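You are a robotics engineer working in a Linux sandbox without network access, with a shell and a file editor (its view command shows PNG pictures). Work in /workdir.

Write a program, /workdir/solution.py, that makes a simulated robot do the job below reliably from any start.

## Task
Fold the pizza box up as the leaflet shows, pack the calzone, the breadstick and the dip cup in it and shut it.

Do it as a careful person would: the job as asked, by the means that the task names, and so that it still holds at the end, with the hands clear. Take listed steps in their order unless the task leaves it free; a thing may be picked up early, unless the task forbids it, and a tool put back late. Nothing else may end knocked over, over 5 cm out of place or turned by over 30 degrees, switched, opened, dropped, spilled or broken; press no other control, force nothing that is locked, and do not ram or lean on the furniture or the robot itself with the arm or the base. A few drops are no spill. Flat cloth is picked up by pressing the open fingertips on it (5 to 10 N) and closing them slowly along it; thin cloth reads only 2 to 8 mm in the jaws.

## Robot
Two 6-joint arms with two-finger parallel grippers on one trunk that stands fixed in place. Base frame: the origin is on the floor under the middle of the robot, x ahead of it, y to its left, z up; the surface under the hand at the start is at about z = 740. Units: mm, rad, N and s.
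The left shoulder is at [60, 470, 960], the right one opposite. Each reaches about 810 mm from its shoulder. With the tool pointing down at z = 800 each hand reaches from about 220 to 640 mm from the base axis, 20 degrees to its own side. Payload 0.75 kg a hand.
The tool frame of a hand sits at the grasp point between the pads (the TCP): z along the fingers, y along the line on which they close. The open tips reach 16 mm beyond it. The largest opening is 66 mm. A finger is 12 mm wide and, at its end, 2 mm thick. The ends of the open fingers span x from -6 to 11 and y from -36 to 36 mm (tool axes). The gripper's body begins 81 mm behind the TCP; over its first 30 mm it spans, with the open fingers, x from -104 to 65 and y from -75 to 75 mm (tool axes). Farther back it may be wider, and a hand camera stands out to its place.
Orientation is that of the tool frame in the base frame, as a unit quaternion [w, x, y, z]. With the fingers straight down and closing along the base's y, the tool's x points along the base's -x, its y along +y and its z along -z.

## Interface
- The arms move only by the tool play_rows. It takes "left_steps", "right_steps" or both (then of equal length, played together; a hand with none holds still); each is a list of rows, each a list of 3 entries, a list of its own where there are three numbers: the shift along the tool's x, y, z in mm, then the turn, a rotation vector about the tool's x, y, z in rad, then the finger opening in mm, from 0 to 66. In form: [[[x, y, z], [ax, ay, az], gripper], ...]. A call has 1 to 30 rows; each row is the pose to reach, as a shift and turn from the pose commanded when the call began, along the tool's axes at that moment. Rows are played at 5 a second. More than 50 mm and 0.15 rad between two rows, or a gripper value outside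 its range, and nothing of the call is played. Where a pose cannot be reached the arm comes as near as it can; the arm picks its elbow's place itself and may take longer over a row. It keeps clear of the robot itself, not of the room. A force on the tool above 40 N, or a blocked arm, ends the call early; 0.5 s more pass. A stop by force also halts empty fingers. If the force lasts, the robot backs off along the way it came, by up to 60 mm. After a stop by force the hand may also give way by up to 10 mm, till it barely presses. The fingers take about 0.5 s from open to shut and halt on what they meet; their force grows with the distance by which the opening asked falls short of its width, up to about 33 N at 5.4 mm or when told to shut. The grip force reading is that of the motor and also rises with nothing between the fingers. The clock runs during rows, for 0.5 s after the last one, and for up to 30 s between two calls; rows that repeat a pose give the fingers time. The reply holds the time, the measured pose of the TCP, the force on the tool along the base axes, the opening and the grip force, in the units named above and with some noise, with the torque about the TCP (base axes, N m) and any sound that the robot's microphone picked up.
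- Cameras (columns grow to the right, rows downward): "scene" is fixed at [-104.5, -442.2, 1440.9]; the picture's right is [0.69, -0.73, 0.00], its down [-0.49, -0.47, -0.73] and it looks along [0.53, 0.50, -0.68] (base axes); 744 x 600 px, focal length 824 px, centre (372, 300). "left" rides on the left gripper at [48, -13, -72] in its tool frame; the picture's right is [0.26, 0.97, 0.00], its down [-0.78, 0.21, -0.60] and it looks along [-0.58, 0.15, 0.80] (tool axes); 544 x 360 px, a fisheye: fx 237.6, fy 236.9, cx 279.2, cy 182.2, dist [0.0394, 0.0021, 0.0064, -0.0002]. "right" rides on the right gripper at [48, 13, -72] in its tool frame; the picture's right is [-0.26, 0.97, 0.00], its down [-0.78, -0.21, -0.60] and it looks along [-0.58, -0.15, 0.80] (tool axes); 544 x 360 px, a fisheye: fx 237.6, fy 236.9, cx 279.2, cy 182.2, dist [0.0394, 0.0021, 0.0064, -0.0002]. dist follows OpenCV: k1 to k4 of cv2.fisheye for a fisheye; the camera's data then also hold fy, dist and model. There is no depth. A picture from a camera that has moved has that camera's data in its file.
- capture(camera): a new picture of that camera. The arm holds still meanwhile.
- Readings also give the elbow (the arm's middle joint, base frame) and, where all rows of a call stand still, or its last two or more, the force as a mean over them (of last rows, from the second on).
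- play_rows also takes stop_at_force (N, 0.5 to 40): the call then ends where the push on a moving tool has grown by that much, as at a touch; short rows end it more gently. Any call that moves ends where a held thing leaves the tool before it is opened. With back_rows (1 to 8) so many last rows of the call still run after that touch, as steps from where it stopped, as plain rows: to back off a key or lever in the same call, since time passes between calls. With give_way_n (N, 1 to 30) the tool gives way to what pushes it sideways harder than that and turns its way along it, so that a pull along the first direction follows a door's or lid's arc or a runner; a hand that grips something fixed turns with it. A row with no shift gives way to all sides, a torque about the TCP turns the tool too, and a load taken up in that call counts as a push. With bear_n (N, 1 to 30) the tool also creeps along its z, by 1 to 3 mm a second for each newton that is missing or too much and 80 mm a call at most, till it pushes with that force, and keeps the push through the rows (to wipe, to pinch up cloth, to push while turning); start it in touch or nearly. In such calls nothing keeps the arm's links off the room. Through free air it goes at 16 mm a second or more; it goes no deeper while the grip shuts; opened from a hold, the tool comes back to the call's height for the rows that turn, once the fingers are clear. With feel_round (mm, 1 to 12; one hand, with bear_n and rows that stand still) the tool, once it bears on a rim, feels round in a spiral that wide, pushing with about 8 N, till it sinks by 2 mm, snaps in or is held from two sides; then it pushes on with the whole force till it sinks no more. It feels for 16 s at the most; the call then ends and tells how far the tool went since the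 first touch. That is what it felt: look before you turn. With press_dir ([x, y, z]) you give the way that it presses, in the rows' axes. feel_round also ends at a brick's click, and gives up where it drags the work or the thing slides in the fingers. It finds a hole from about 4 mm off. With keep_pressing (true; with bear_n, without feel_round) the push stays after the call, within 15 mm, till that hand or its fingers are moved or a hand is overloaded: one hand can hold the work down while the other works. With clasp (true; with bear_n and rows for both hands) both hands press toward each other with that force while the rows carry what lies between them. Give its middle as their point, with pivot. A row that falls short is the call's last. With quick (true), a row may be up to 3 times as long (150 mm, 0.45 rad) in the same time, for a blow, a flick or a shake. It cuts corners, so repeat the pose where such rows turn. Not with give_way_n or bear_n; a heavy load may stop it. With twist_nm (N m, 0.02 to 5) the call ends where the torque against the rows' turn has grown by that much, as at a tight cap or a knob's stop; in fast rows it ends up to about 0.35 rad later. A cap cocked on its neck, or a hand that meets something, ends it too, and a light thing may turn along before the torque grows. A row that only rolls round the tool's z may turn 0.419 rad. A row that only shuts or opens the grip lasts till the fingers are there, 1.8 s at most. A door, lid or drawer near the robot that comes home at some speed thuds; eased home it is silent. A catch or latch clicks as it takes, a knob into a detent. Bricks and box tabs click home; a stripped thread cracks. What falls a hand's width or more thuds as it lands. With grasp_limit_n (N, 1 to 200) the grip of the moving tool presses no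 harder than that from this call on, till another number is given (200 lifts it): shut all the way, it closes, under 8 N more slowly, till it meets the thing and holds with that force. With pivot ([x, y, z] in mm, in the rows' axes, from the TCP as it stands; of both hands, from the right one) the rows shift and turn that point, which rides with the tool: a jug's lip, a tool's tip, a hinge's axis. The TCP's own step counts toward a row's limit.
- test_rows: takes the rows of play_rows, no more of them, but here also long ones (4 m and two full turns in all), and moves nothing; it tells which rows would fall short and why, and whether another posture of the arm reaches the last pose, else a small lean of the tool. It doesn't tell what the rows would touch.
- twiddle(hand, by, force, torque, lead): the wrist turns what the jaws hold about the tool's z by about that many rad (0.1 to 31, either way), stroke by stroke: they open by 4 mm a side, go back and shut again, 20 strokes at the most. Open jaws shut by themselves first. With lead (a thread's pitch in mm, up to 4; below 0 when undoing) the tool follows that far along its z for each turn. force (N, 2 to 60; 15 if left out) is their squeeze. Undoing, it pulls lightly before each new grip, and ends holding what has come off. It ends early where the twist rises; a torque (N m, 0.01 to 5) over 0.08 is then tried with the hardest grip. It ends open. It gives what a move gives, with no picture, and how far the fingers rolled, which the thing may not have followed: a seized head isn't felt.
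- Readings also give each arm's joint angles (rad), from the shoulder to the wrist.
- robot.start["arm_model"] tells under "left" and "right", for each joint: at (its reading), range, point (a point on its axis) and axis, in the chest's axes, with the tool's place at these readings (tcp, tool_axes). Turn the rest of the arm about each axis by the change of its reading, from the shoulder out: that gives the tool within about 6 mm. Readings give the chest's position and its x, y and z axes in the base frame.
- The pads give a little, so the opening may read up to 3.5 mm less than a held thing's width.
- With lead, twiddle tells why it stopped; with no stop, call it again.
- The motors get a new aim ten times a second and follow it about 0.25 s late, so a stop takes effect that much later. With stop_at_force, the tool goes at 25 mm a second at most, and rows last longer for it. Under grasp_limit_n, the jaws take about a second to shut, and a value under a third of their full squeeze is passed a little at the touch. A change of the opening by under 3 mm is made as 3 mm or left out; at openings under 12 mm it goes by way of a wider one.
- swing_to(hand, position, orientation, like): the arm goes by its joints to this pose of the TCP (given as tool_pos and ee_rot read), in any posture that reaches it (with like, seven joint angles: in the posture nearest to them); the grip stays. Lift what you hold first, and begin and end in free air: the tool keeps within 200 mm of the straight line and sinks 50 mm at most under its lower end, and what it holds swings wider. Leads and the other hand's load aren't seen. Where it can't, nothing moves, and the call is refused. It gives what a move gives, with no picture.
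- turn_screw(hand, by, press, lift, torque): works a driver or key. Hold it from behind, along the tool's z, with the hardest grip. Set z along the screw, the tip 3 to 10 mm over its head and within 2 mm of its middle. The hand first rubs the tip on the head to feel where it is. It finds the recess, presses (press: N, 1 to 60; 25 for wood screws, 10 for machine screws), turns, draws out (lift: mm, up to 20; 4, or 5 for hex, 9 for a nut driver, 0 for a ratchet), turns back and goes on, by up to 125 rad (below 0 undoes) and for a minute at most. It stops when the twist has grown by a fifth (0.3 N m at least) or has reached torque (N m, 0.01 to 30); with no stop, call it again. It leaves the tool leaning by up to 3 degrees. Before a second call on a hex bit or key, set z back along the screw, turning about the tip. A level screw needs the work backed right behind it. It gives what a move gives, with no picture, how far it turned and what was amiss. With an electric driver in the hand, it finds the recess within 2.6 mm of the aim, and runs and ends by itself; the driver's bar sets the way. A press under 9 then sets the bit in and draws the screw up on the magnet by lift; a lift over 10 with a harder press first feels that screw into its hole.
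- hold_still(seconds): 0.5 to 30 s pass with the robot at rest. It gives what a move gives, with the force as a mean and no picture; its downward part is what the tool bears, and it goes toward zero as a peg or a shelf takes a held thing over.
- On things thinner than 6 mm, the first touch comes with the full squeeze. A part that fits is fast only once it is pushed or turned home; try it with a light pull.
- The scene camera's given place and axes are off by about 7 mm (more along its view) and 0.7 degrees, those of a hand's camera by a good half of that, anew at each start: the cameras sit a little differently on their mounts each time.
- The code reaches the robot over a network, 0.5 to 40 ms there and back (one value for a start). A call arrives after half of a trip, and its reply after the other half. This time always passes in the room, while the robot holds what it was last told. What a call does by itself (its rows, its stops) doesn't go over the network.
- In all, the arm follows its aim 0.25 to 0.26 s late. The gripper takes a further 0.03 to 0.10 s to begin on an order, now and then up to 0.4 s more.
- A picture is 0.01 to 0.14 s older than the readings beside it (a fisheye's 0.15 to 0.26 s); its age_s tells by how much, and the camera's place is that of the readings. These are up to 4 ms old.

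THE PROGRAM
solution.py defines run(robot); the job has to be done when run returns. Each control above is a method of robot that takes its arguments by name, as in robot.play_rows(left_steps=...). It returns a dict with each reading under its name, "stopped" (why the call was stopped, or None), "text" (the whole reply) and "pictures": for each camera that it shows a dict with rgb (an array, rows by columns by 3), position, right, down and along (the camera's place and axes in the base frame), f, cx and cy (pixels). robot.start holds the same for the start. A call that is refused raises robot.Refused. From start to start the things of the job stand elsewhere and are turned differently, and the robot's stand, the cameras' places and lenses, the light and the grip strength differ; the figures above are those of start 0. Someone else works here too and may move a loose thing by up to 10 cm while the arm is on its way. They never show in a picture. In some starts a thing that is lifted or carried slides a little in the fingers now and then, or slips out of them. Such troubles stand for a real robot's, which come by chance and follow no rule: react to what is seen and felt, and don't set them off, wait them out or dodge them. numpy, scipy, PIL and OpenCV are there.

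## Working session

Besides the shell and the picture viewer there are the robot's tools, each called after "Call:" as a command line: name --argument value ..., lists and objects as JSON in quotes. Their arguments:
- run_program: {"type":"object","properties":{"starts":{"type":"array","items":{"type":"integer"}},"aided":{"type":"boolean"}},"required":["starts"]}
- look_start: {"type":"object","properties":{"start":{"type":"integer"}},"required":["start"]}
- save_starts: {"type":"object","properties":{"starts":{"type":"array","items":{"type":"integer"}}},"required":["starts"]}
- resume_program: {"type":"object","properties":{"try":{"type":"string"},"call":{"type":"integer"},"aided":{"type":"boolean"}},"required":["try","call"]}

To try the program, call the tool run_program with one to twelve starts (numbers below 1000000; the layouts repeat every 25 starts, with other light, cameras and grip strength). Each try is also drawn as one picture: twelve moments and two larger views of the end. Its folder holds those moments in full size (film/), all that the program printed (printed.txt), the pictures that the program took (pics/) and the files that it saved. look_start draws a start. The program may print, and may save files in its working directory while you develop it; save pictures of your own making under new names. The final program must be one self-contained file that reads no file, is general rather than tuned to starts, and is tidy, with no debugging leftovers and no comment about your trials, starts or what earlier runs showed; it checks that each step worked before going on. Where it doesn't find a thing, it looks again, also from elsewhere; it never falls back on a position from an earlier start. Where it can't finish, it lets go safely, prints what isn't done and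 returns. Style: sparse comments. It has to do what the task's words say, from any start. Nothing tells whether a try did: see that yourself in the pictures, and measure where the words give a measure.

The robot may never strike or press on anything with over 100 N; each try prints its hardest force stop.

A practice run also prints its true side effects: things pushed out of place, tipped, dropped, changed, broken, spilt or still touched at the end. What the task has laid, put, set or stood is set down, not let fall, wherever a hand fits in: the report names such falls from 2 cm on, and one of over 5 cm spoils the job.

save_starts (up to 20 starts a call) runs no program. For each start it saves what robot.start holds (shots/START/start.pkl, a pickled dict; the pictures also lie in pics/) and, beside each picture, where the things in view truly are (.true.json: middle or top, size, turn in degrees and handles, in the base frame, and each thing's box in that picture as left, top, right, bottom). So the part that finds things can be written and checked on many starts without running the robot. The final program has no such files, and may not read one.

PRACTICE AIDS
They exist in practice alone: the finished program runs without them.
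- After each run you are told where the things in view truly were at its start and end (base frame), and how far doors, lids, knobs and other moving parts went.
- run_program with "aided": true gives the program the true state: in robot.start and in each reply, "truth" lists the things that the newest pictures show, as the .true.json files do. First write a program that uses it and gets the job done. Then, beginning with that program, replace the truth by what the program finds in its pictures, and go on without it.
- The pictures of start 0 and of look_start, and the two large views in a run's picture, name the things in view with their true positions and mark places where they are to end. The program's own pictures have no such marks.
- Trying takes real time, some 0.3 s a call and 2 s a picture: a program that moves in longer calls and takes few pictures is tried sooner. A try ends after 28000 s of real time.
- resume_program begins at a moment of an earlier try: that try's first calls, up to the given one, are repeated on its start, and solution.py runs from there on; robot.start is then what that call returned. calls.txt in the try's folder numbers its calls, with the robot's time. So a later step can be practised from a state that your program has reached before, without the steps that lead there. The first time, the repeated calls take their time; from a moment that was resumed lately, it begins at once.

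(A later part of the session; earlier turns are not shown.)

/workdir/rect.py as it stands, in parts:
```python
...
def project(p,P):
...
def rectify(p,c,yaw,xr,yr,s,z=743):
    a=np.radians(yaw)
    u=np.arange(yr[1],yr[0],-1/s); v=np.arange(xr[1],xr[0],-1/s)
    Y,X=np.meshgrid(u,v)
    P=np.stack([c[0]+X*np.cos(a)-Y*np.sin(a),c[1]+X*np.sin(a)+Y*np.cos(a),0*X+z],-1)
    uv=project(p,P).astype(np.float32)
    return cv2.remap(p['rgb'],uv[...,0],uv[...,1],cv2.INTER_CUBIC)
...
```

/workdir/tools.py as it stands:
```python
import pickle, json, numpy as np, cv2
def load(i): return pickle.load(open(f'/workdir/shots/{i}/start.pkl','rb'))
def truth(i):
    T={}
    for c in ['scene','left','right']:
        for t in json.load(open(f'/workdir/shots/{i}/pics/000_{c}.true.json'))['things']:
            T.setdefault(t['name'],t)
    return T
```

View /workdir/v/a.png

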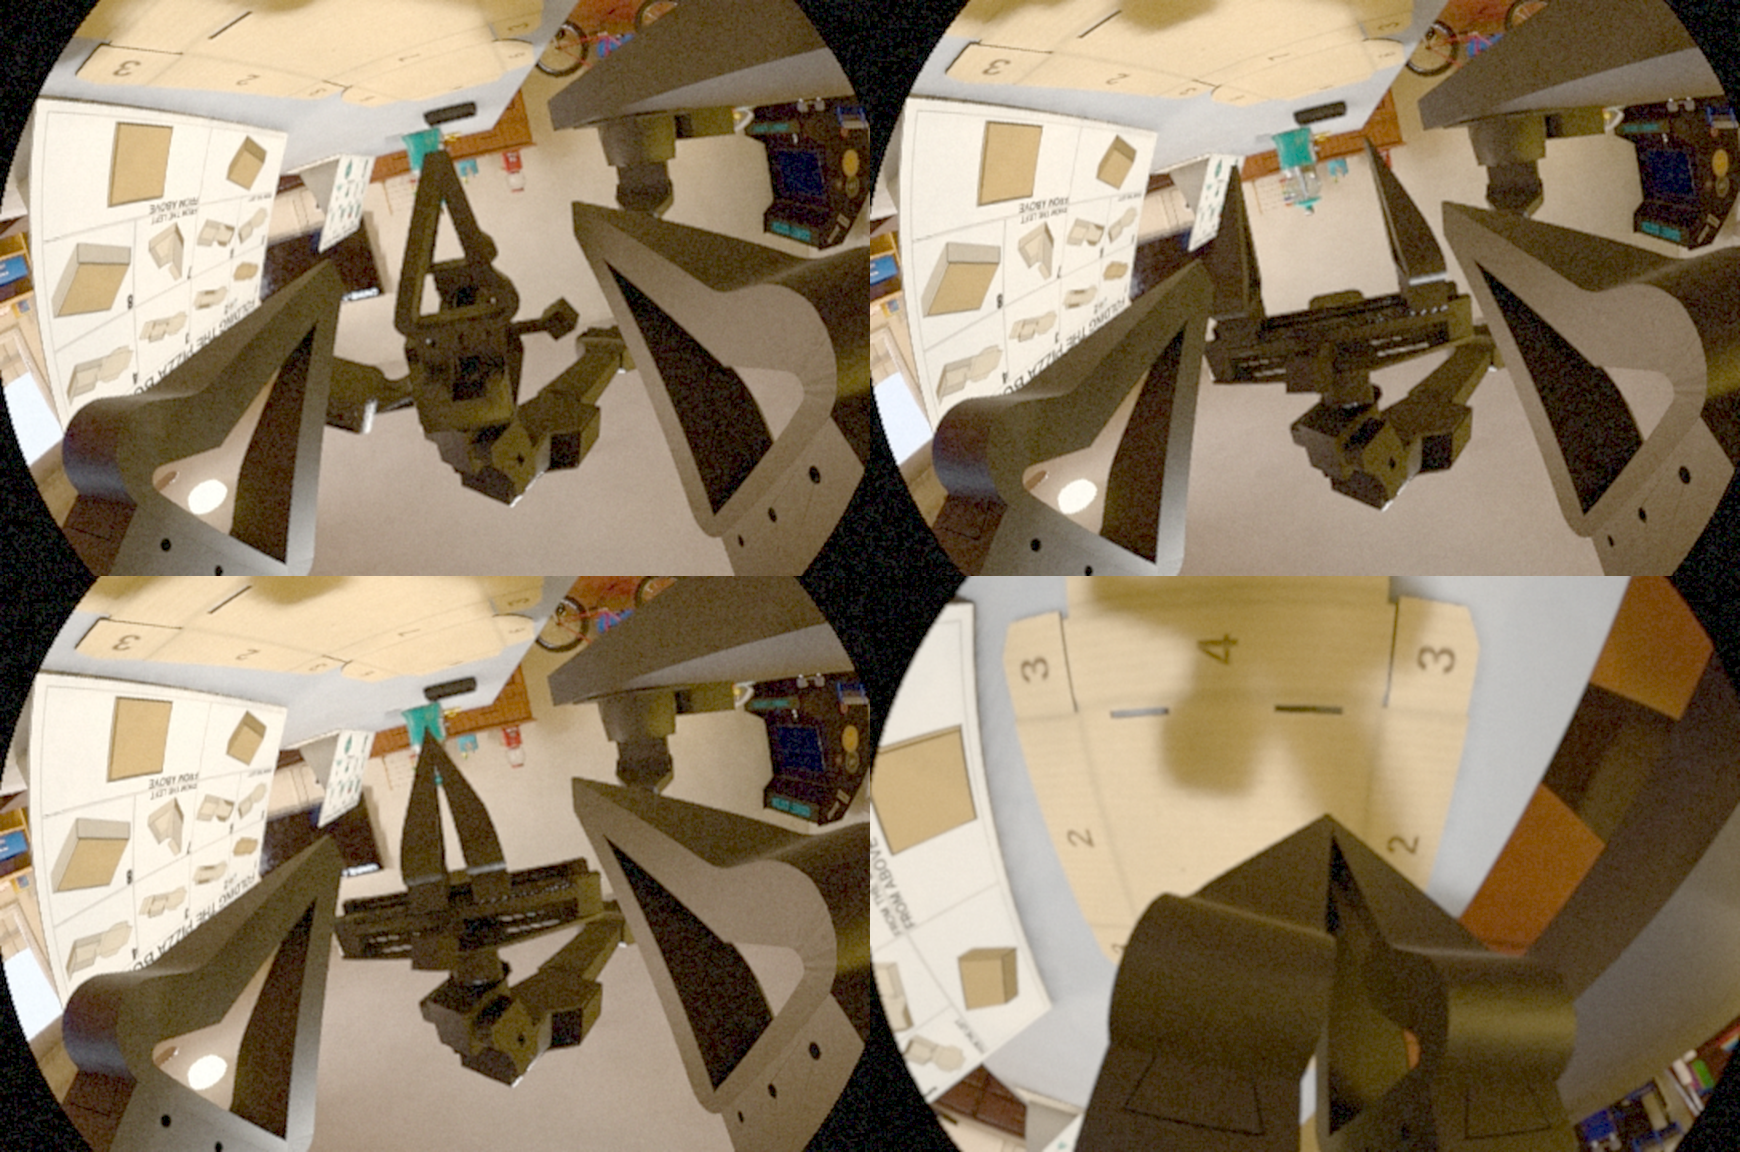

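View /workdir/v/b.png

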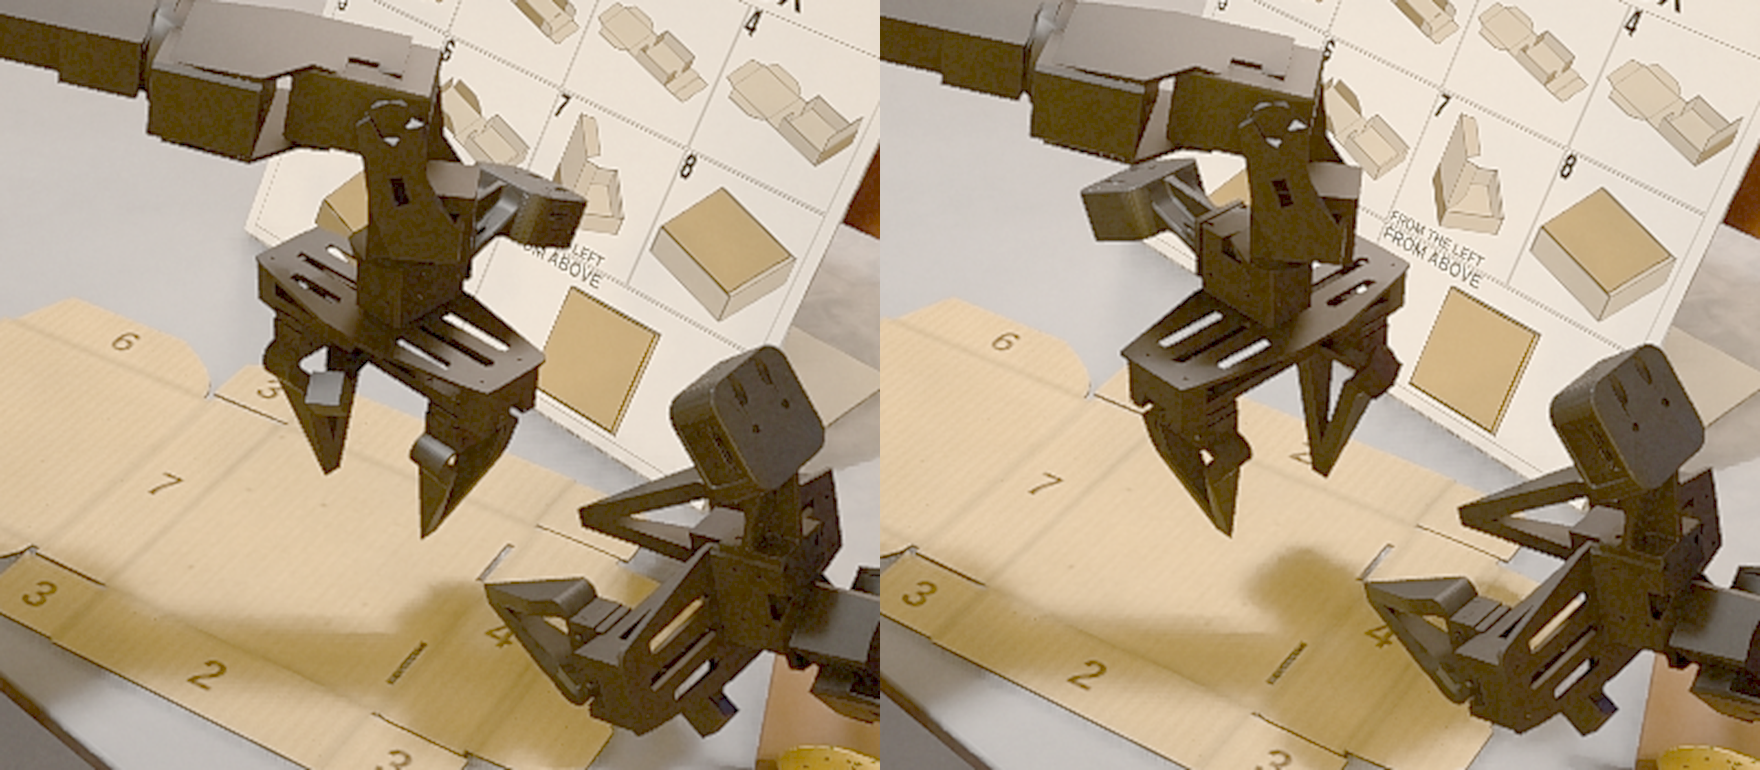

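```bash
mkdir -p /workdir/src && cd /workdir && cat > src/kin.py <<'EOF'
import numpy as np
import cv2
from scipy.spatial.transform import Rotation

X, Y, Z = np.eye(3)
rad, deg = np.radians, np.degrees


def unit(v):
    v = np.asarray(v, float)
    return v / np.linalg.norm(v)


def turn(vector):
    return cv2.Rodrigues(np.asarray(vector, float))[0]


def turn_of(R):
    return Rotation.from_matrix(R).as_rotvec()


def pose(p=(0, 0, 0), R=None):
    T = np.eye(4)
    T[:3, 3] = p
    if R is not None:
        T[:3, :3] = R
    return T


def inv(T):
    return pose(-T[:3, :3].T @ T[:3, 3], T[:3, :3].T)


def apply(T, points):
    return np.asarray(points, float) @ T[:3, :3].T + T[:3, 3]


def about(point, axis, angle):
    R = turn(np.asarray(axis, float) * angle)
    return pose(np.asarray(point, float) - R @ point, R)


def axes(z, y):
    z = unit(z)
    y = unit(y - z * np.dot(y, z))
    return np.column_stack([np.cross(y, z), y, z])


def blend(A, B, s):
    R = A[:3, :3] @ turn(s * turn_of(A[:3, :3].T @ B[:3, :3]))
    return pose(A[:3, 3] + s * (B[:3, 3] - A[:3, 3]), R)


def gap(A, B):
    return np.linalg.norm(A[:3, 3] - B[:3, 3]), np.linalg.norm(turn_of(A[:3, :3].T @ B[:3, :3]))


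class Chain:
    """Kinematics of one arm, from the robot's arm model."""

    def __init__(self, model, chest):
        used = [i for i, a in enumerate(model["axis"]) if np.linalg.norm(a) > 0.5]
        self.used = used
        self.limits = np.array(model["range"])[used]
        point = np.array(model["point"])[used] + chest
        axis = np.array(model["axis"])[used]
        self.shoulder = point[1]
        self.upper = np.linalg.norm(point[2] - point[1])
        self.fore = np.linalg.norm(point[4] - point[2])
        self.hand = np.linalg.norm(np.array(model["tcp"]) + chest - point[4])
        self.bend = np.arccos((point[2] - point[1])[2] / self.upper) - model["at"][1]
        self.sign = np.sign(axis[0][2])

    def links(self, q):
        """Elbow, wrist, tool pose and the joints' axes."""
        R0 = turn(Z * self.sign * q[0])
        elbow = self.shoulder + R0 @ turn(Y * (q[1] + self.bend)) @ Z * self.upper
        R2 = R0 @ turn(Y * (q[1] + q[2]))
        wrist = elbow + R2[:, 2] * self.fore
        R3 = R2 @ turn(Z * self.sign * q[3])
        R = R3 @ turn(Y * q[4]) @ turn(Z * self.sign * q[5])
        axis = [Z * self.sign, R0[:, 1], R0[:, 1], R2[:, 2] * self.sign, R3[:, 1], R[:, 2] * self.sign]
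        return elbow, wrist, pose(wrist + R[:, 2] * self.hand, R), np.array(axis)

    def tool(self, q):
        return self.links(q)[2]

    def jacobian(self, q):
        elbow, wrist, T, axis = self.links(q)
        point = np.array([self.shoulder, self.shoulder, elbow, wrist, wrist, wrist])
        return np.vstack([np.cross(axis, T[:3, 3] - point).T, axis.T])

    def postures(self, T, margin=0.04):
        """All elbow-up joint sets that reach T."""
        d = T[:3, 3] - T[:3, 2] * self.hand - self.shoulder
        reach = np.linalg.norm(d)
        if not 150 < reach < self.upper + self.fore - 3:
            return []
        heading = np.arctan2(d[1], d[0])
        lean = np.arccos(d[2] / reach)
        a = np.arccos((self.upper ** 2 + reach ** 2 - self.fore ** 2) / (2 * self.upper * reach))
        b = np.arccos((self.fore ** 2 + reach ** 2 - self.upper ** 2) / (2 * self.fore * reach))
        q1 = lean - a - self.bend
        W = (turn(Z * heading) @ turn(Y * (lean + b))).T @ T[:3, :3]
        found = []
        for s in (1, -1):
            q = np.array([self.sign * heading, q1, lean + b - q1,
                          self.sign * np.arctan2(s * W[1, 2], s * W[0, 2]),
                          s * np.arccos(np.clip(W[2, 2], -1, 1)),
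                          self.sign * np.arctan2(s * W[2, 1], -s * W[2, 0])])
            if np.all(q > self.limits[:, 0] + margin) and np.all(q < self.limits[:, 1] - margin):
                found.append(q)
        return found

    def nearest(self, T, q):
        found = self.postures(T)
        return min(found, key=lambda p: np.abs(p - q).sum()) if found else None
EOF
python3 -c "
exec(open('src/kin.py').read())
from tools import *
np.set_printoptions(suppress=True,precision=3)
for i in range(0,25,6):
  d=load(i)
  for h in ['left','right']:
    c=Chain(d['arm_model'][h],np.array([0,0,960]))
    q=np.array(d['arm_model'][h]['at'])[c.used]
    T=c.tool(q)
    print(c.upper,c.fore,c.hand,c.bend,T[:3,3]-[0,0,960]-d['arm_model'][h]['tcp'],np.abs(T[:3,:3].T-d['arm_model'][h]['tool_axes']).max(),c.nearest(T,q)-q)
"

```

```text
305.91506991320324 299.9528963020694 199.73509956940472 0.1960455858582023 [-0.084  0.006  0.078] 0.0008628305220698875 [-0.  0.  0.  0. -0. -0.]
305.8205192592543 299.93007518420023 199.7233336393121 0.19606899588388285 [-0.112 -0.078 -0.038] 0.0008032192148629737 [-0. -0.  0.  0.  0. -0.]
305.8433259039668 299.99909999864997 199.71627374853537 0.19587172358933455 [-0.11   0.043  0.026] 0.0008488519826368914 [ 0.  0.  0.  0. -0.  0.]
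305.90594959889216 299.9854996495664 199.72603736118126 0.19598787396617962 [-0.056 -0.023  0.078] 0.0008972045728838206 [ 0.  0.  0. -0. -0. -0.]
305.8632701061047 300.00964984480083 199.72546157162841 0.19601925249885352 [-0.024 -0.002  0.053] 0.0007994018511630458 [ 0. -0.  0.  0.  0. -0.]
305.84260658057434 300.0018833274218 199.72929179266615 0.1960963248180685 [-0.061  0.048 -0.018] 0.0008725880869280764 [ 0. -0.  0. -0.  0.  0.]
305.8703810439971 299.96119749060875 199.7291666232051 0.19602710023997488 [-0.124  0.063  0.068] 0.0008607407229683233 [ 0.  0.  0.  0. -0.  0.]
305.82488453361674 300.04746291212 199.71755055577856 0.1959205074090135 [ 0.01  -0.006 -0.007] 0.0008717521201585057 [ 0. -0.  0.  0.  0. -0.]
305.91399118052766 299.9577636934907 199.7303682467942 0.19602399187116515 [-0.065  0.     0.049] 0.0008181691701879441 [ 0. -0.  0.  0. -0. -0.]
305.8343015425183 299.94827887487537 199.82344707265958 0.19618994805633688 [-0.058  0.036 -0.04 ] 0.0009175610396744307 [-0. -0.  0. -0.  0. -0.]
```

```bash
cd /workdir && cat > avg.py <<'EOF'
from rect import *
S=4; XR=(-160,160); YR=(-220,380)
def get(i):
    d=load(i);b=truth(i)['pizza box']
    return rectify(d['pictures']['scene'],b['centre'],b['yaw'],XR,YR,S).astype(np.float32)
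def feat(im):
    g=np.log(im[...,0]+8); c=(im[...,0]-im[...,2])/(im[...,0]+im[...,2]+8)
    hp=lambda a: cv2.GaussianBlur(a,(0,0),3)-cv2.GaussianBlur(a,(0,0),25)
    return (hp(g)+2*hp(c)).astype(np.float32)
half=[(0,359),(66,359),(77,316),(82,316),(82,310),(123,293),(123,196),(82,146),(86,143),(89,145),(126,145),(136,127),(136,88),(138,88),(138,-88),(136,-88),(136,-129),(126,-147),(86,-147),(83,-149),(80,-197),(0,-197)]
poly=np.array(half+[(-x,y) for x,y in half[::-1]],float)
px=lambda P: np.stack([(YR[1]-P[:,1])*S,(XR[1]-P[:,0])*S],-1)
ref=get(17)
M=np.zeros(ref.shape[:2],np.uint8); cv2.fillPoly(M,[px(poly).round().astype(np.int32)],255)
Md=cv2.dilate(M,np.ones((41,41)))
def chroma(im): return ((im[...,0]-im[...,2])/(im[...,0]+im[...,2]+8)).astype(np.float32)
acc=[];Hs=[]
for i in [0,2,6,12,14,17,3,11,19,22,24,21]:
    im=get(i); c=np.clip(chroma(im),0.12,0.3)
    H=np.eye(3,dtype=np.float32)
    try:
        for sg in [30,12,4]:
            a=cv2.GaussianBlur(M.astype(np.float32),(0,0),sg); b=cv2.GaussianBlur(c,(0,0),sg)
            ok=((im.max(2)>60)*cv2.dilate(M,np.ones((161,161)))).astype(np.uint8)
            cc,H=cv2.findTransformECC(a,b,H,cv2.MOTION_AFFINE if False else cv2.MOTION_HOMOGRAPHY,(3,40,1e-5),ok,1)
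    except Exception as e: print(i,'fail');continue
    print(i,cc,H.round(4).tolist())
    if cc>0.93:
        w=cv2.warpPerspective(im,H,im.shape[1::-1],flags=cv2.WARP_INVERSE_MAP+cv2.INTER_CUBIC)
        w=w/np.median(w[M>0],0)*[210,170,110]; acc.append(w)
A=np.median(acc,0); np.save('v/avg.npy',A)
im=np.clip(A,0,255).astype(np.uint8).copy()
cv2.polylines(im,[(px(poly)*16).round().astype(np.int32)],True,(0,0,255),1,cv2.LINE_AA,4)
for y in [-149.4,-142.6,-91.5,91.5,142.8,316.2,88.2,-88.2]:
    cv2.line(im,(int((YR[1]-y)*S),600),(int((YR[1]-y)*S),620),(0,0,255))
for x in [86.5,-86.5,82,-82]:
    for yy in (0,240): cv2.line(im,(int((YR[1]-yy)*S),int((XR[1]-x)*S)),(int((YR[1]-yy)*S)+20,int((XR[1]-x)*S)),(0,0,255))
cv2.imwrite('v/a.png',im[...,::-1])
EOF
python3 avg.py
```

```text
0 0.9737635748582646 [[0.9628000259399414, -0.023000000044703484, 129.53280639648438], [-0.004999999888241291, 0.9609000086784363, 44.803001403808594], [-0.0, -0.0, 1.0]]
2 0.9428255776707519 [[1.0225000381469727, -0.006899999920278788, 14.324999809265137], [0.011500000022351742, 1.023300051689148, -15.604499816894531], [0.0, 0.0, 1.0]]
6 0.9019383565963885 [[1.073699951171875, 0.03750000149011612, -69.24939727783203], [0.02630000002682209, 1.104200005531311, -16.237899780273438], [-0.0, 9.999999747378752e-05, 1.0]]
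12 0.9595022333556948 [[1.0405000448226929, 0.007699999958276749, -26.154199600219727], [0.0044999998062849045, 1.0358999967575073, 2.7699999809265137], [0.0, 0.0, 1.0]]
14 0.9378770265375731 [[1.0292999744415283, 0.010999999940395355, -18.409000396728516], [-0.014999999664723873, 1.0153000354766846, -14.550600051879883], [0.0, -0.0, 1.0]]
17 0.9709048209199362 [[0.991100013256073, -0.011699999682605267, 94.53820037841797], [0.005200000014156103, 0.9853000044822693, 22.13319969177246], [0.0, -0.0, 1.0]]
3 0.9125961819529365 [[1.0024000406265259, -0.003100000089034438, 33.010799407958984], [0.00419999985024333, 0.9941999912261963, -6.7245001792907715], [0.0, -0.0, 1.0]]
11 0.892442894408356 [[1.03410005569458, 0.020800000056624413, -3.668800115585327], [0.013899999670684338, 1.0219000577926636, -15.96660041809082], [0.0, 0.0, 1.0]]
19 0.9305636074961733 [[1.0255999565124512, -0.009100000374019146, -5.98829984664917], [0.007499999832361937, 1.0053999423980713, -20.726499557495117], [0.0, -0.0, 1.0]]
22 0.8831723431023334 [[1.0061999559402466, 0.010400000028312206, -12.845499992370605], [0.008799999952316284, 0.9908999800682068, 21.21470069885254], [0.0, -0.0, 1.0]]
24 0.9508914874247345 [[1.0018999576568604, -0.0017000000225380063, -31.5039005279541], [-0.0010000000474974513, 0.9955999851226807, -4.452499866485596], [0.0, -0.0, 1.0]]
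21 0.8851538422489862 [[1.045199990272522, -0.008100000210106373, -62.37120056152344], [0.004399999976158142, 1.031999945640564, 35.37699890136719], [0.0, 0.0, 1.0]]
```

View /workdir/v/a.png

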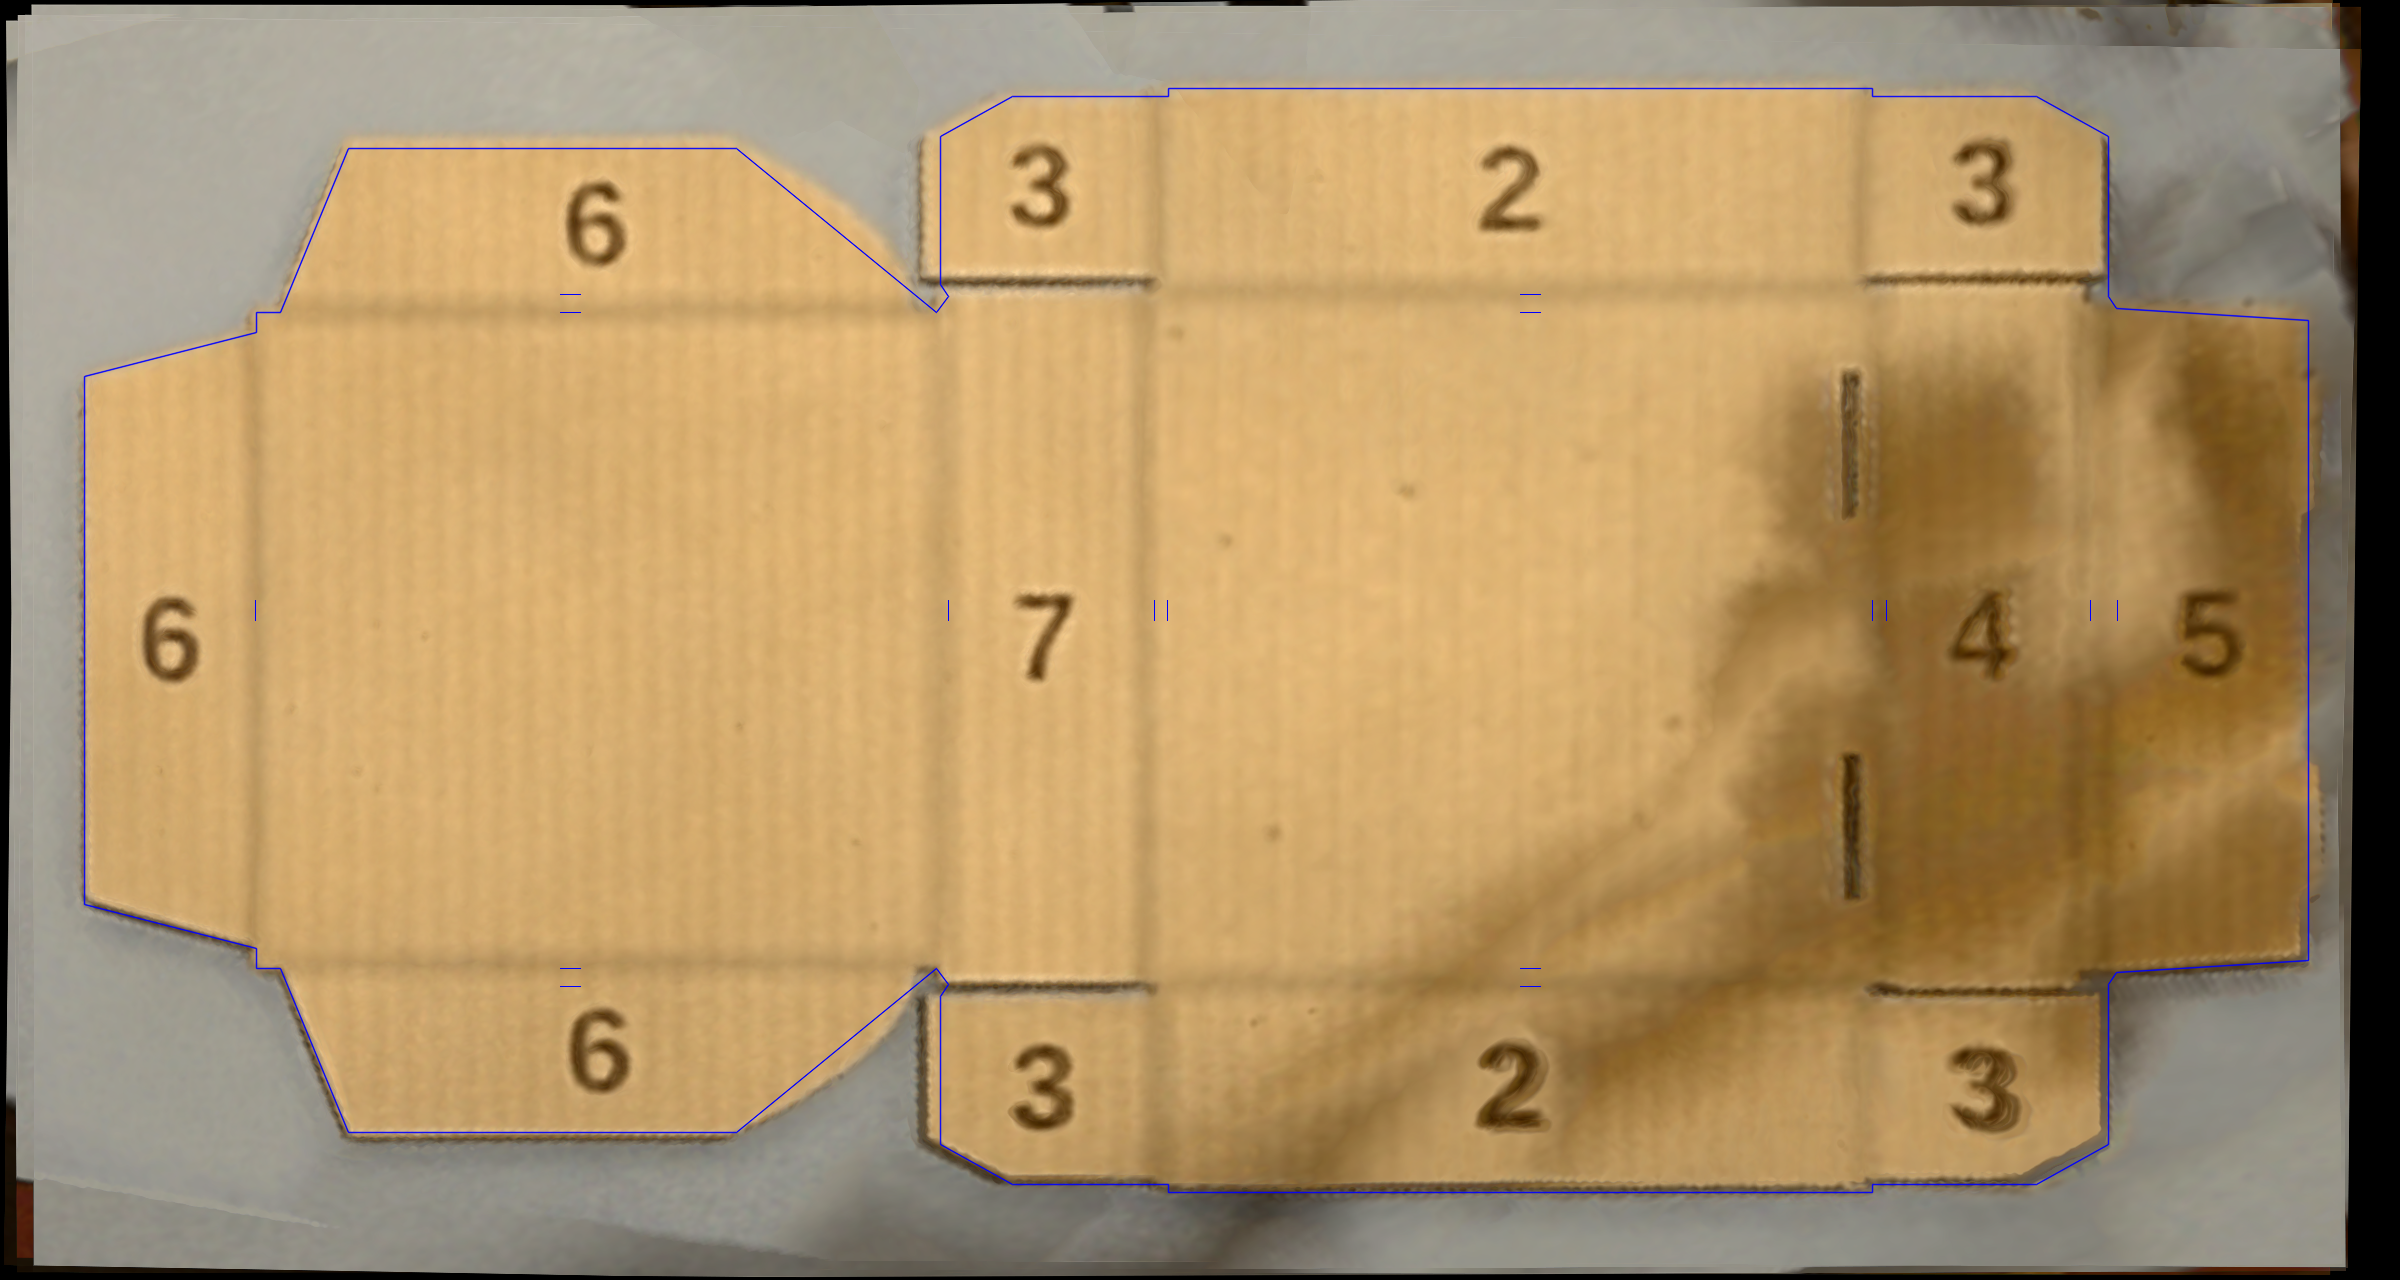

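```bash
cd /workdir && cat > t1.py <<'EOF'
from rect import *
out=[]
for i in [1,3,2,10,11,8]:
    d=load(i);p=d['pictures']['scene']
    im=(255*(p['rgb']/255.)**0.5).astype(np.uint8).copy()
    for z,col in [(833,(0,255,0))]:
        for x in (150,175,200):
            P=np.array([[x,y,z] for y in np.linspace(-600,600,200)])
            ok=(P-p['position'])@p['along']>100
            cv2.polylines(im,[project(p,P[ok]).round().astype(np.int32)],False,col,1)
    for x in (200,250):
            P=np.array([[x,y,740] for y in np.linspace(-600,600,200)])
            ok=(P-p['position'])@p['along']>100
            cv2.polylines(im,[project(p,P[ok]).round().astype(np.int32)],False,(255,0,0),1)
    out.append(im)
cv2.imwrite('v/a.png',cv2.resize(np.vstack([np.hstack(out[:3]),np.hstack(out[3:])]),None,fx=.8,fy=.8,interpolation=cv2.INTER_AREA)[...,::-1])
EOF
python3 t1.py
```

```text
(no output)
```

View /workdir/v/a.png

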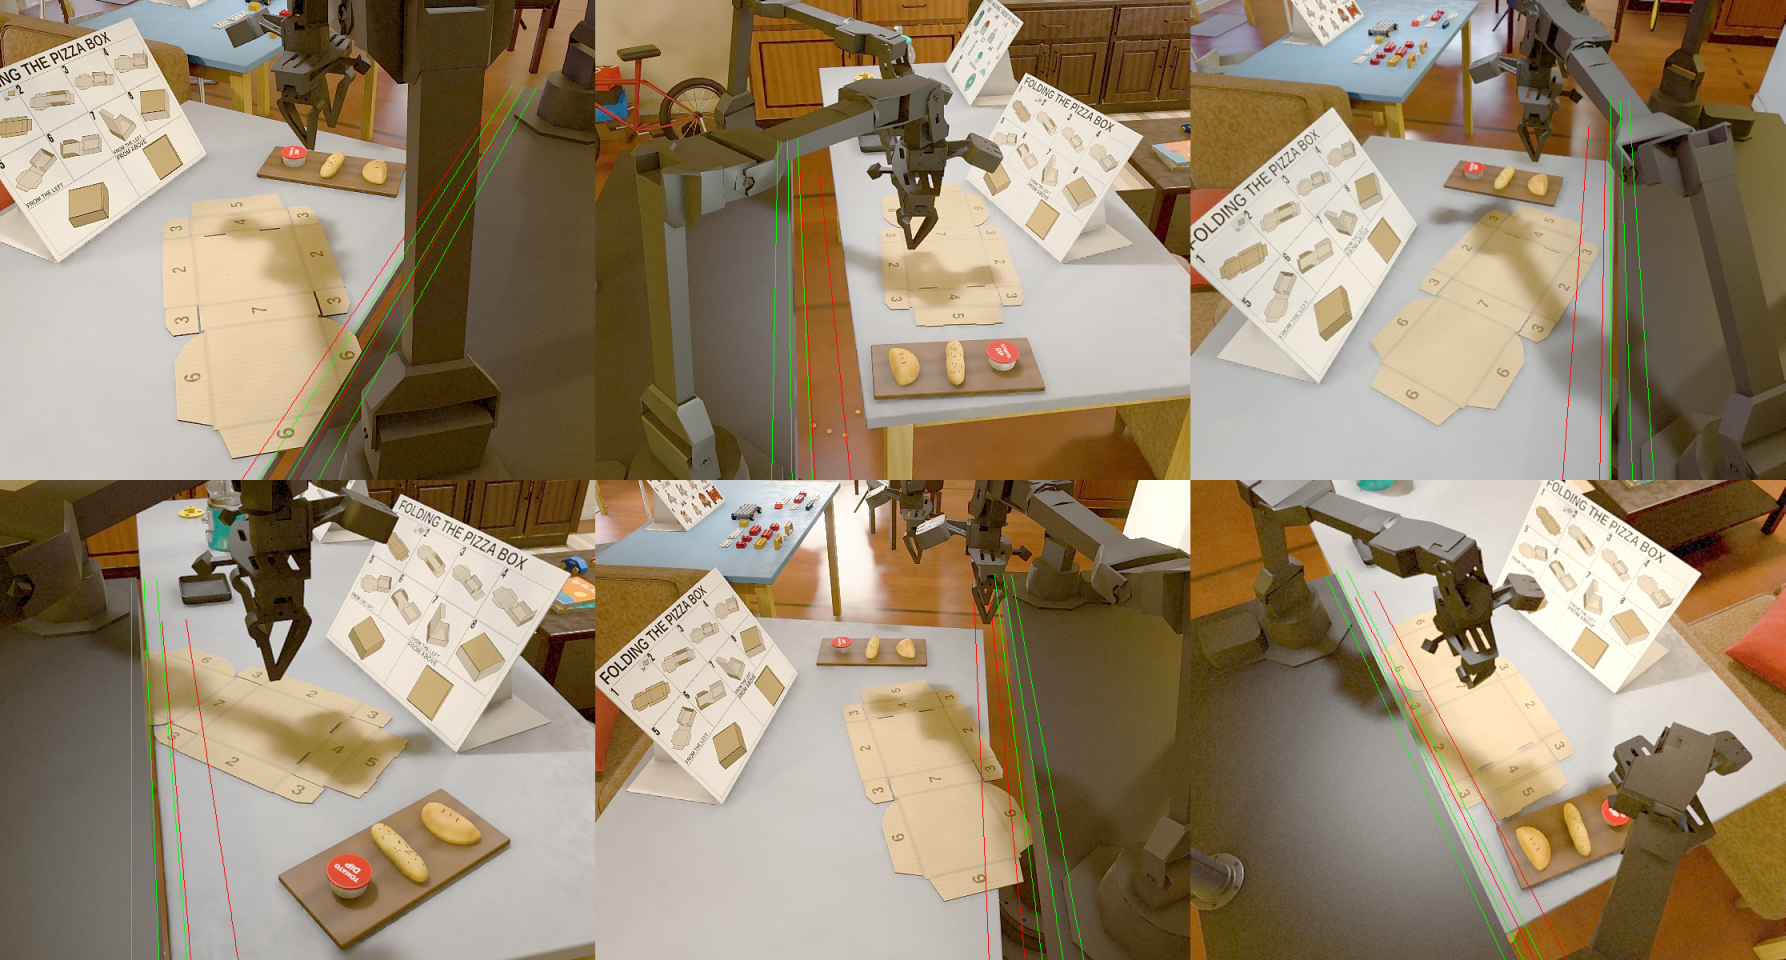

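```bash
cd /workdir && cat > t1.py <<'EOF'
from rect import *
out=[]
s=0.4
for i in range(25):
    d=load(i);p=d['pictures']['scene']
    im=rectify(p,[0,0],0,(100,900),(-450,700),s,740)
    im=(255*(im/255.)**0.6).astype(np.uint8).copy()
    px=lambda x,y:(int((700-y)*s),int((900-x)*s))
    for y,col in ((470,(0,255,0)),(-470,(0,128,255))):
        cv2.circle(im,px(60,y),int(600*s),col,1)
    cv2.putText(im,str(i),(5,20),0,.7,(0,255,255),2)
    out.append(im)
out+=[out[0]*0]*3
cv2.imwrite('v/a.png',np.vstack([np.hstack(out[k:k+4]) for k in range(0,28,4)])[...,::-1])
EOF
python3 t1.py
```

```text
(no output)
```

View /workdir/v/a.png

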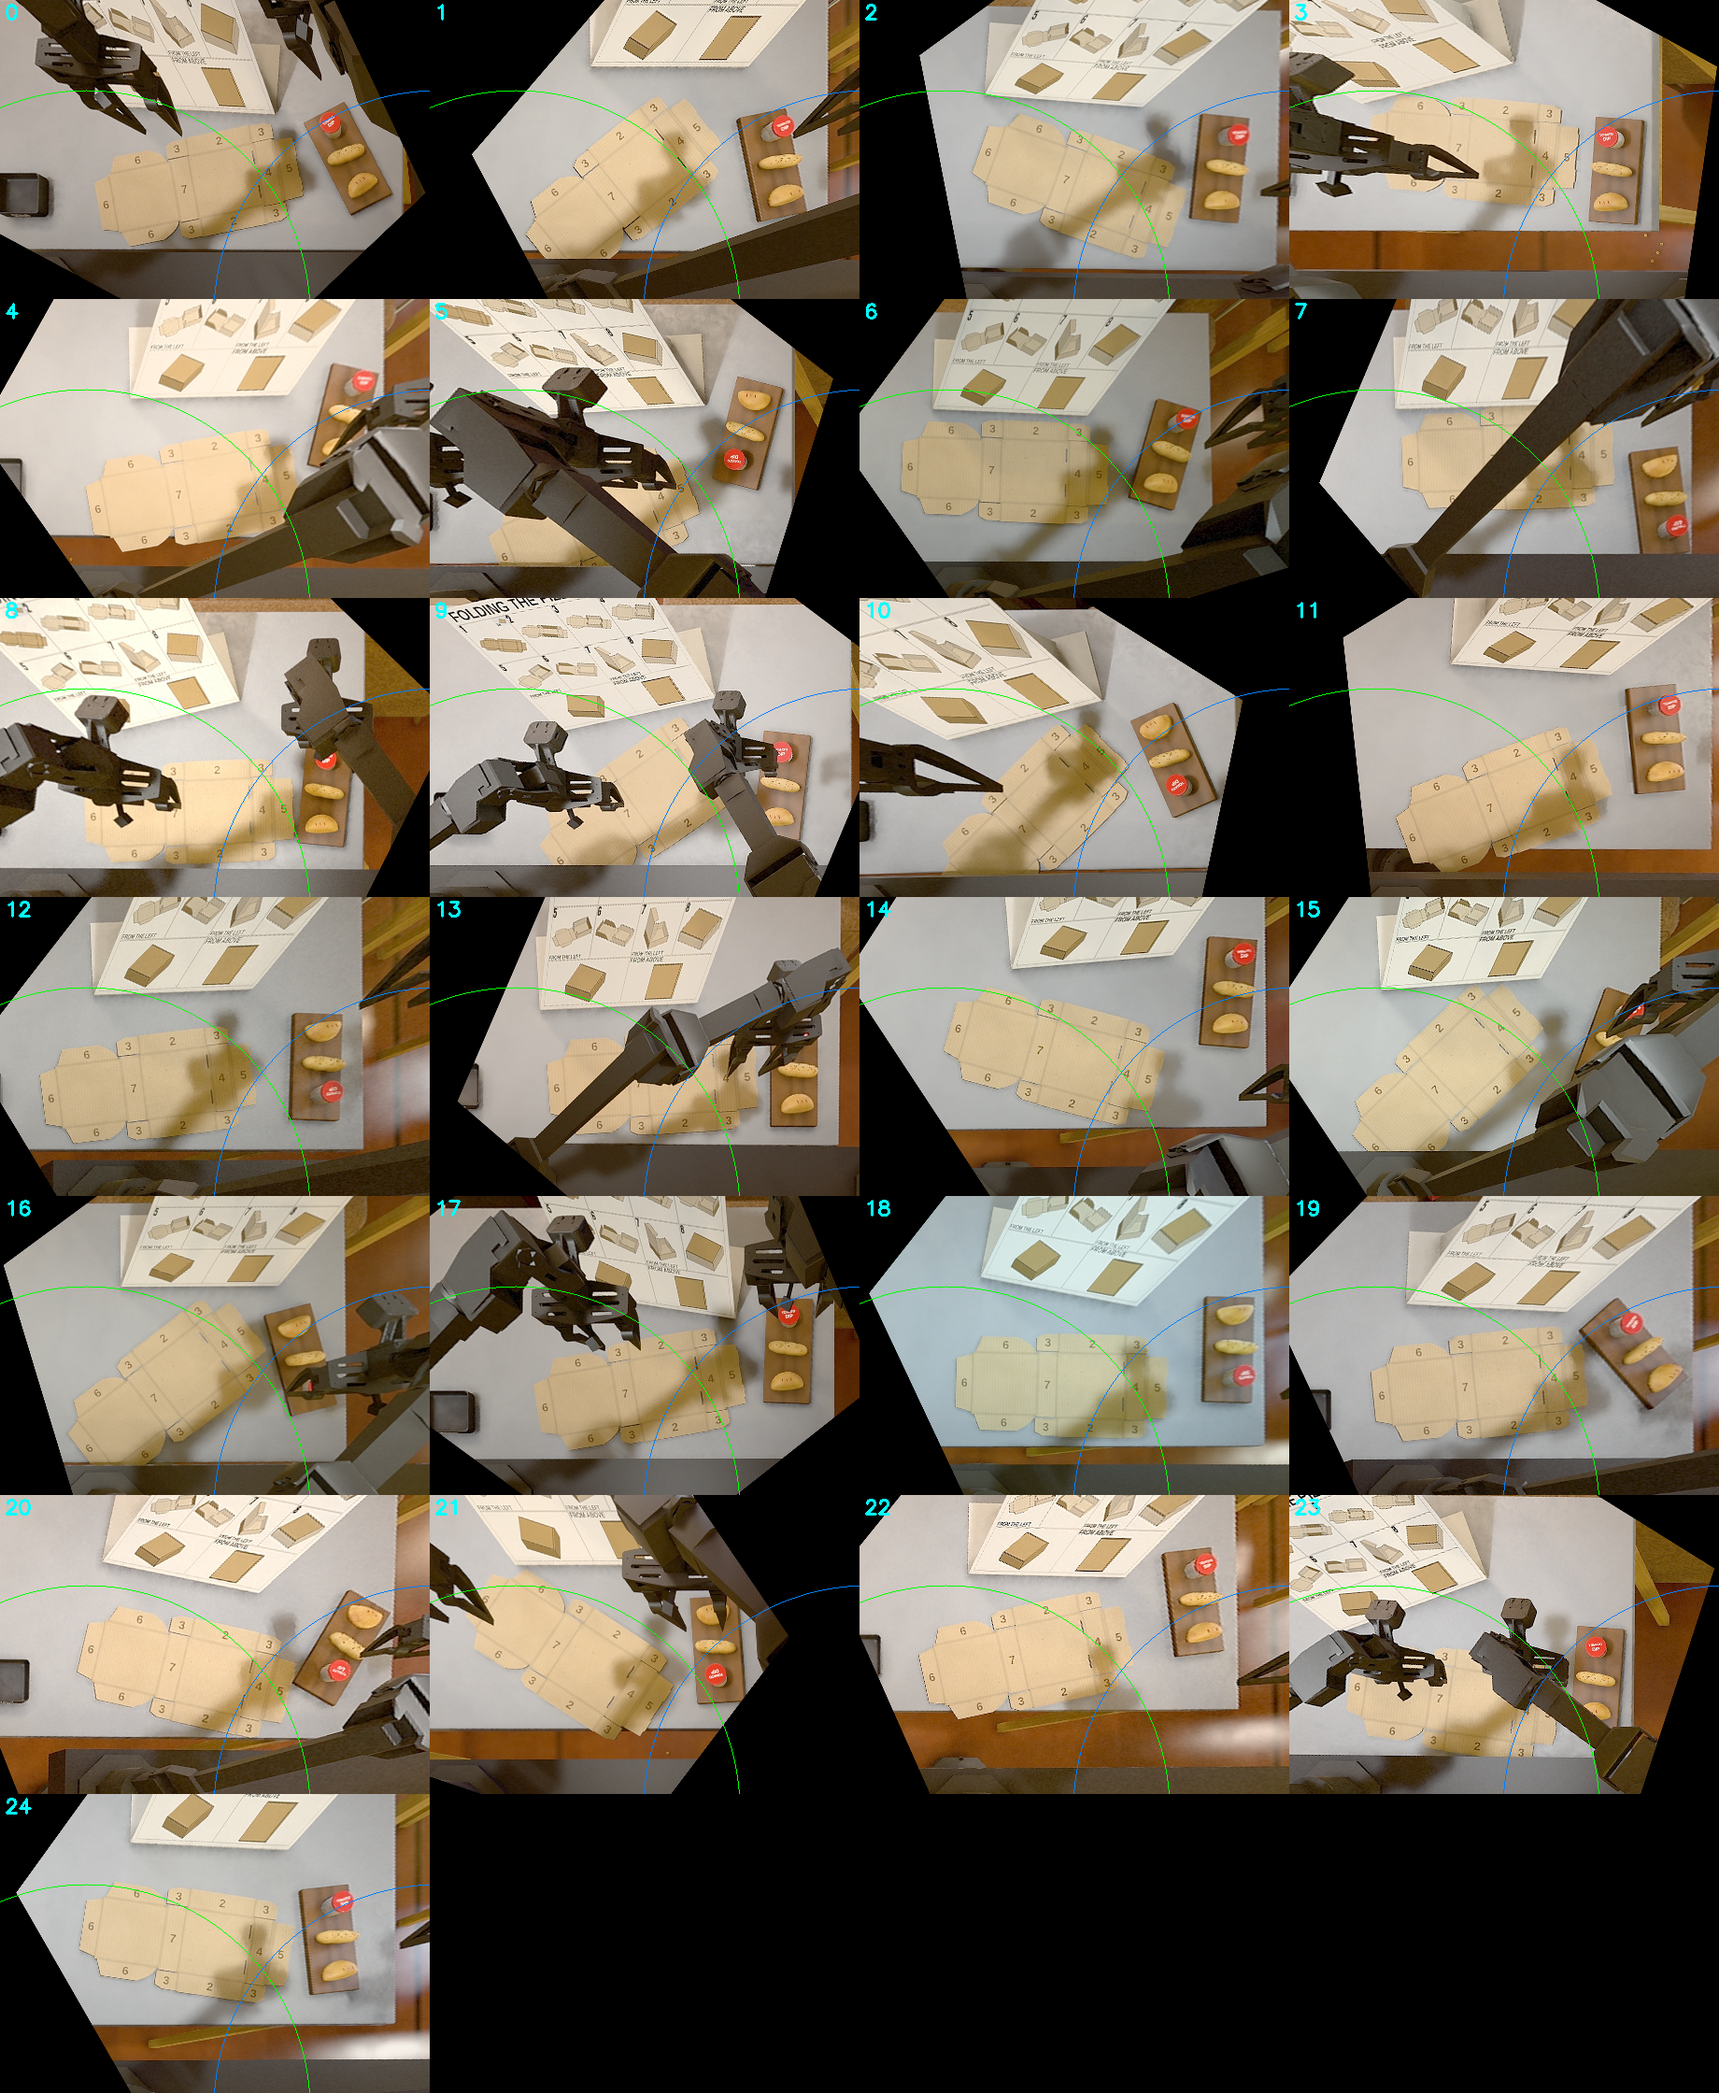

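```bash
cd /workdir && cat > src/motion0.py <<'EOF'
class Hand:
    def __init__(self, robot, name):
        self.robot, self.name = robot, name
        self.chain = Chain(robot.start["arm_model"][name], np.array([0, 0, 960.]))
        self.read(robot.start)
        self.cmd = self.at.copy()
        self.grip = 66

    def read(self, r):
        w, x, y, z = r[self.name + "_ee_rot"]
        self.q = np.array(r[self.name + "_joint angles"])[self.chain.used]
        self.at = pose(r[self.name + "_tool_pos"], Rotation.from_quat([x, y, z, w]).as_matrix())
        self.force = np.array(r[self.name + "_wrist_force"])
        self.width = r[self.name + "_width"]

    def line(self, goals, step=25, angle=0.1, start=None):
        A = self.cmd if start is None else start
        out = []
        for B in goals if isinstance(goals, list) else [goals]:
            d, a = gap(A, B)
            n = int(max(d / step, a / angle)) + 1
            out += [blend(A, B, (i + 1) / n) for i in range(n)]
            A = B
        return out


class Rig:
    def __init__(self, robot):
        self.robot = robot
        self.L, self.R = Hand(robot, "left"), Hand(robot, "right")
        self.last = robot.start
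        self.log = []

    def play(self, plans, **k):
        n = max(len(p) for p in plans.values())
        for i in range(0, n, 30):
            rows = {}
            for h, p in plans.items():
                part = [p[min(j, len(p) - 1)] for j in range(i, min(n, i + 30))]
                part = [t if isinstance(t, tuple) else (t, h.grip) for t in part]
                rel = [inv(h.cmd) @ T for T, w in part]
                rows[h.name + "_steps"] = [[D[:3, 3].tolist(), turn_of(D[:3, :3]).tolist(), float(w)] for D, (T, w) in zip(rel, part)]
                h.cmd, h.grip = part[-1]
            r = self.robot.play_rows(**rows, **k)
            self.take(r)
            if r["stopped"]:
                print("STOPPED", r["stopped"])
                break
        return r

    def take(self, r):
        self.last = r
        self.L.read(r); self.R.read(r)

    def go(self, h, T, w=None, step=25, angle=0.1, **k):
        if w is not None: h.grip = w
        return self.play({h: h.line(T, step, angle)}, **k)

    def show(self, h, tag=""):
        print(tag, h.name, "cmd", h.cmd[:3, 3].round(1), "err", (h.at[:3, 3] - h.cmd[:3, 3]).round(1), "rot", deg(turn_of(h.at[:3, :3] @ h.cmd[:3, :3].T)).round(1), "F", h.force, "w", h.width)

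    def snap(self, cam="scene", tag=""):
        r = self.robot.capture(camera=cam)
        self.take(r)
        T = {t["name"].replace("pizza box", "").strip(): t for t in r.get("truth", [])}
        b = T.get("")
        print(tag, "TRUTH", (b["centre"], b["yaw"], b["tilt"]) if b else None, {"".join(w[0] for w in n.split()): t["now"] for n, t in T.items() if "now" in t and abs(t["now"]) > 0})
        return r

def box_truth(r):
    b = [t for t in r["truth"] if t["name"] == "pizza box"][0]
    return pose([b["centre"][0], b["centre"][1], 740], turn(Z * rad(b["yaw"])))

def tool(p, z, y, tip=(2.5, 0, 16)):
    R = axes(z, np.array(y, float))
    return pose(np.array(p, float) - R @ tip, R)
np.set_printoptions(suppress=True, precision=2, linewidth=200)
EOF
cat > mk.sh <<'EOF'
#!/bin/bash
cd /workdir; for f in "$@"; do cat src/$f.py; echo; echo; done > solution.py; python3 -m py_compile solution.py
EOF
chmod +x mk.sh
cat > src/e1.py <<'EOF'
def run(robot):
    g = Rig(robot); L, R = g.L, g.R
    B = box_truth(robot.start)
    # stiffness of left pressing on the base
    g.go(L, B @ tool([-40, 20, 60], -Z, Y), 0); g.show(L)
    g.snap("left")
    for z in [30, 20, 15, 10, 6, 3, 0, -3, -6, -9, -12, -15, -20, -25, -10, 0, 10]:
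        g.go(L, B @ tool([-40, 20, z], -Z, Y), 0); g.show(L, z)
        if z in (10, 0, -12, -25): g.snap("left")
    g.go(L, B @ tool([-40, 20, -10], -Z, Y), 0); g.show(L, z)
    for x in [-35, -30, -25, -20, -10, 0]:
        g.go(L, B @ tool([x, 20, -10], -Z, Y), 0); g.show(L, x)
    g.snap()
    for y in [25, 30, 35, 40, 50]:
        g.go(L, B @ tool([0, y, -10], -Z, Y), 0); g.show(L, y)
    g.snap()
    g.go(L, B @ tool([0, y, 40], -Z, Y), 0); g.show(L, y)
    r = g.go(L, B @ tool([0, y, -30], -Z, Y), 0, stop_at_force=5); g.show(L, 'stop'); print(r['text'][:600])
    r = robot.play_rows(left_steps=[[[0,0,-20],[0,0,0],0]]); g.take(r); g.show(L, 'up20')
    g.snap()
EOF
./mk.sh kin motion0 e1
```

```text
(no output)
```

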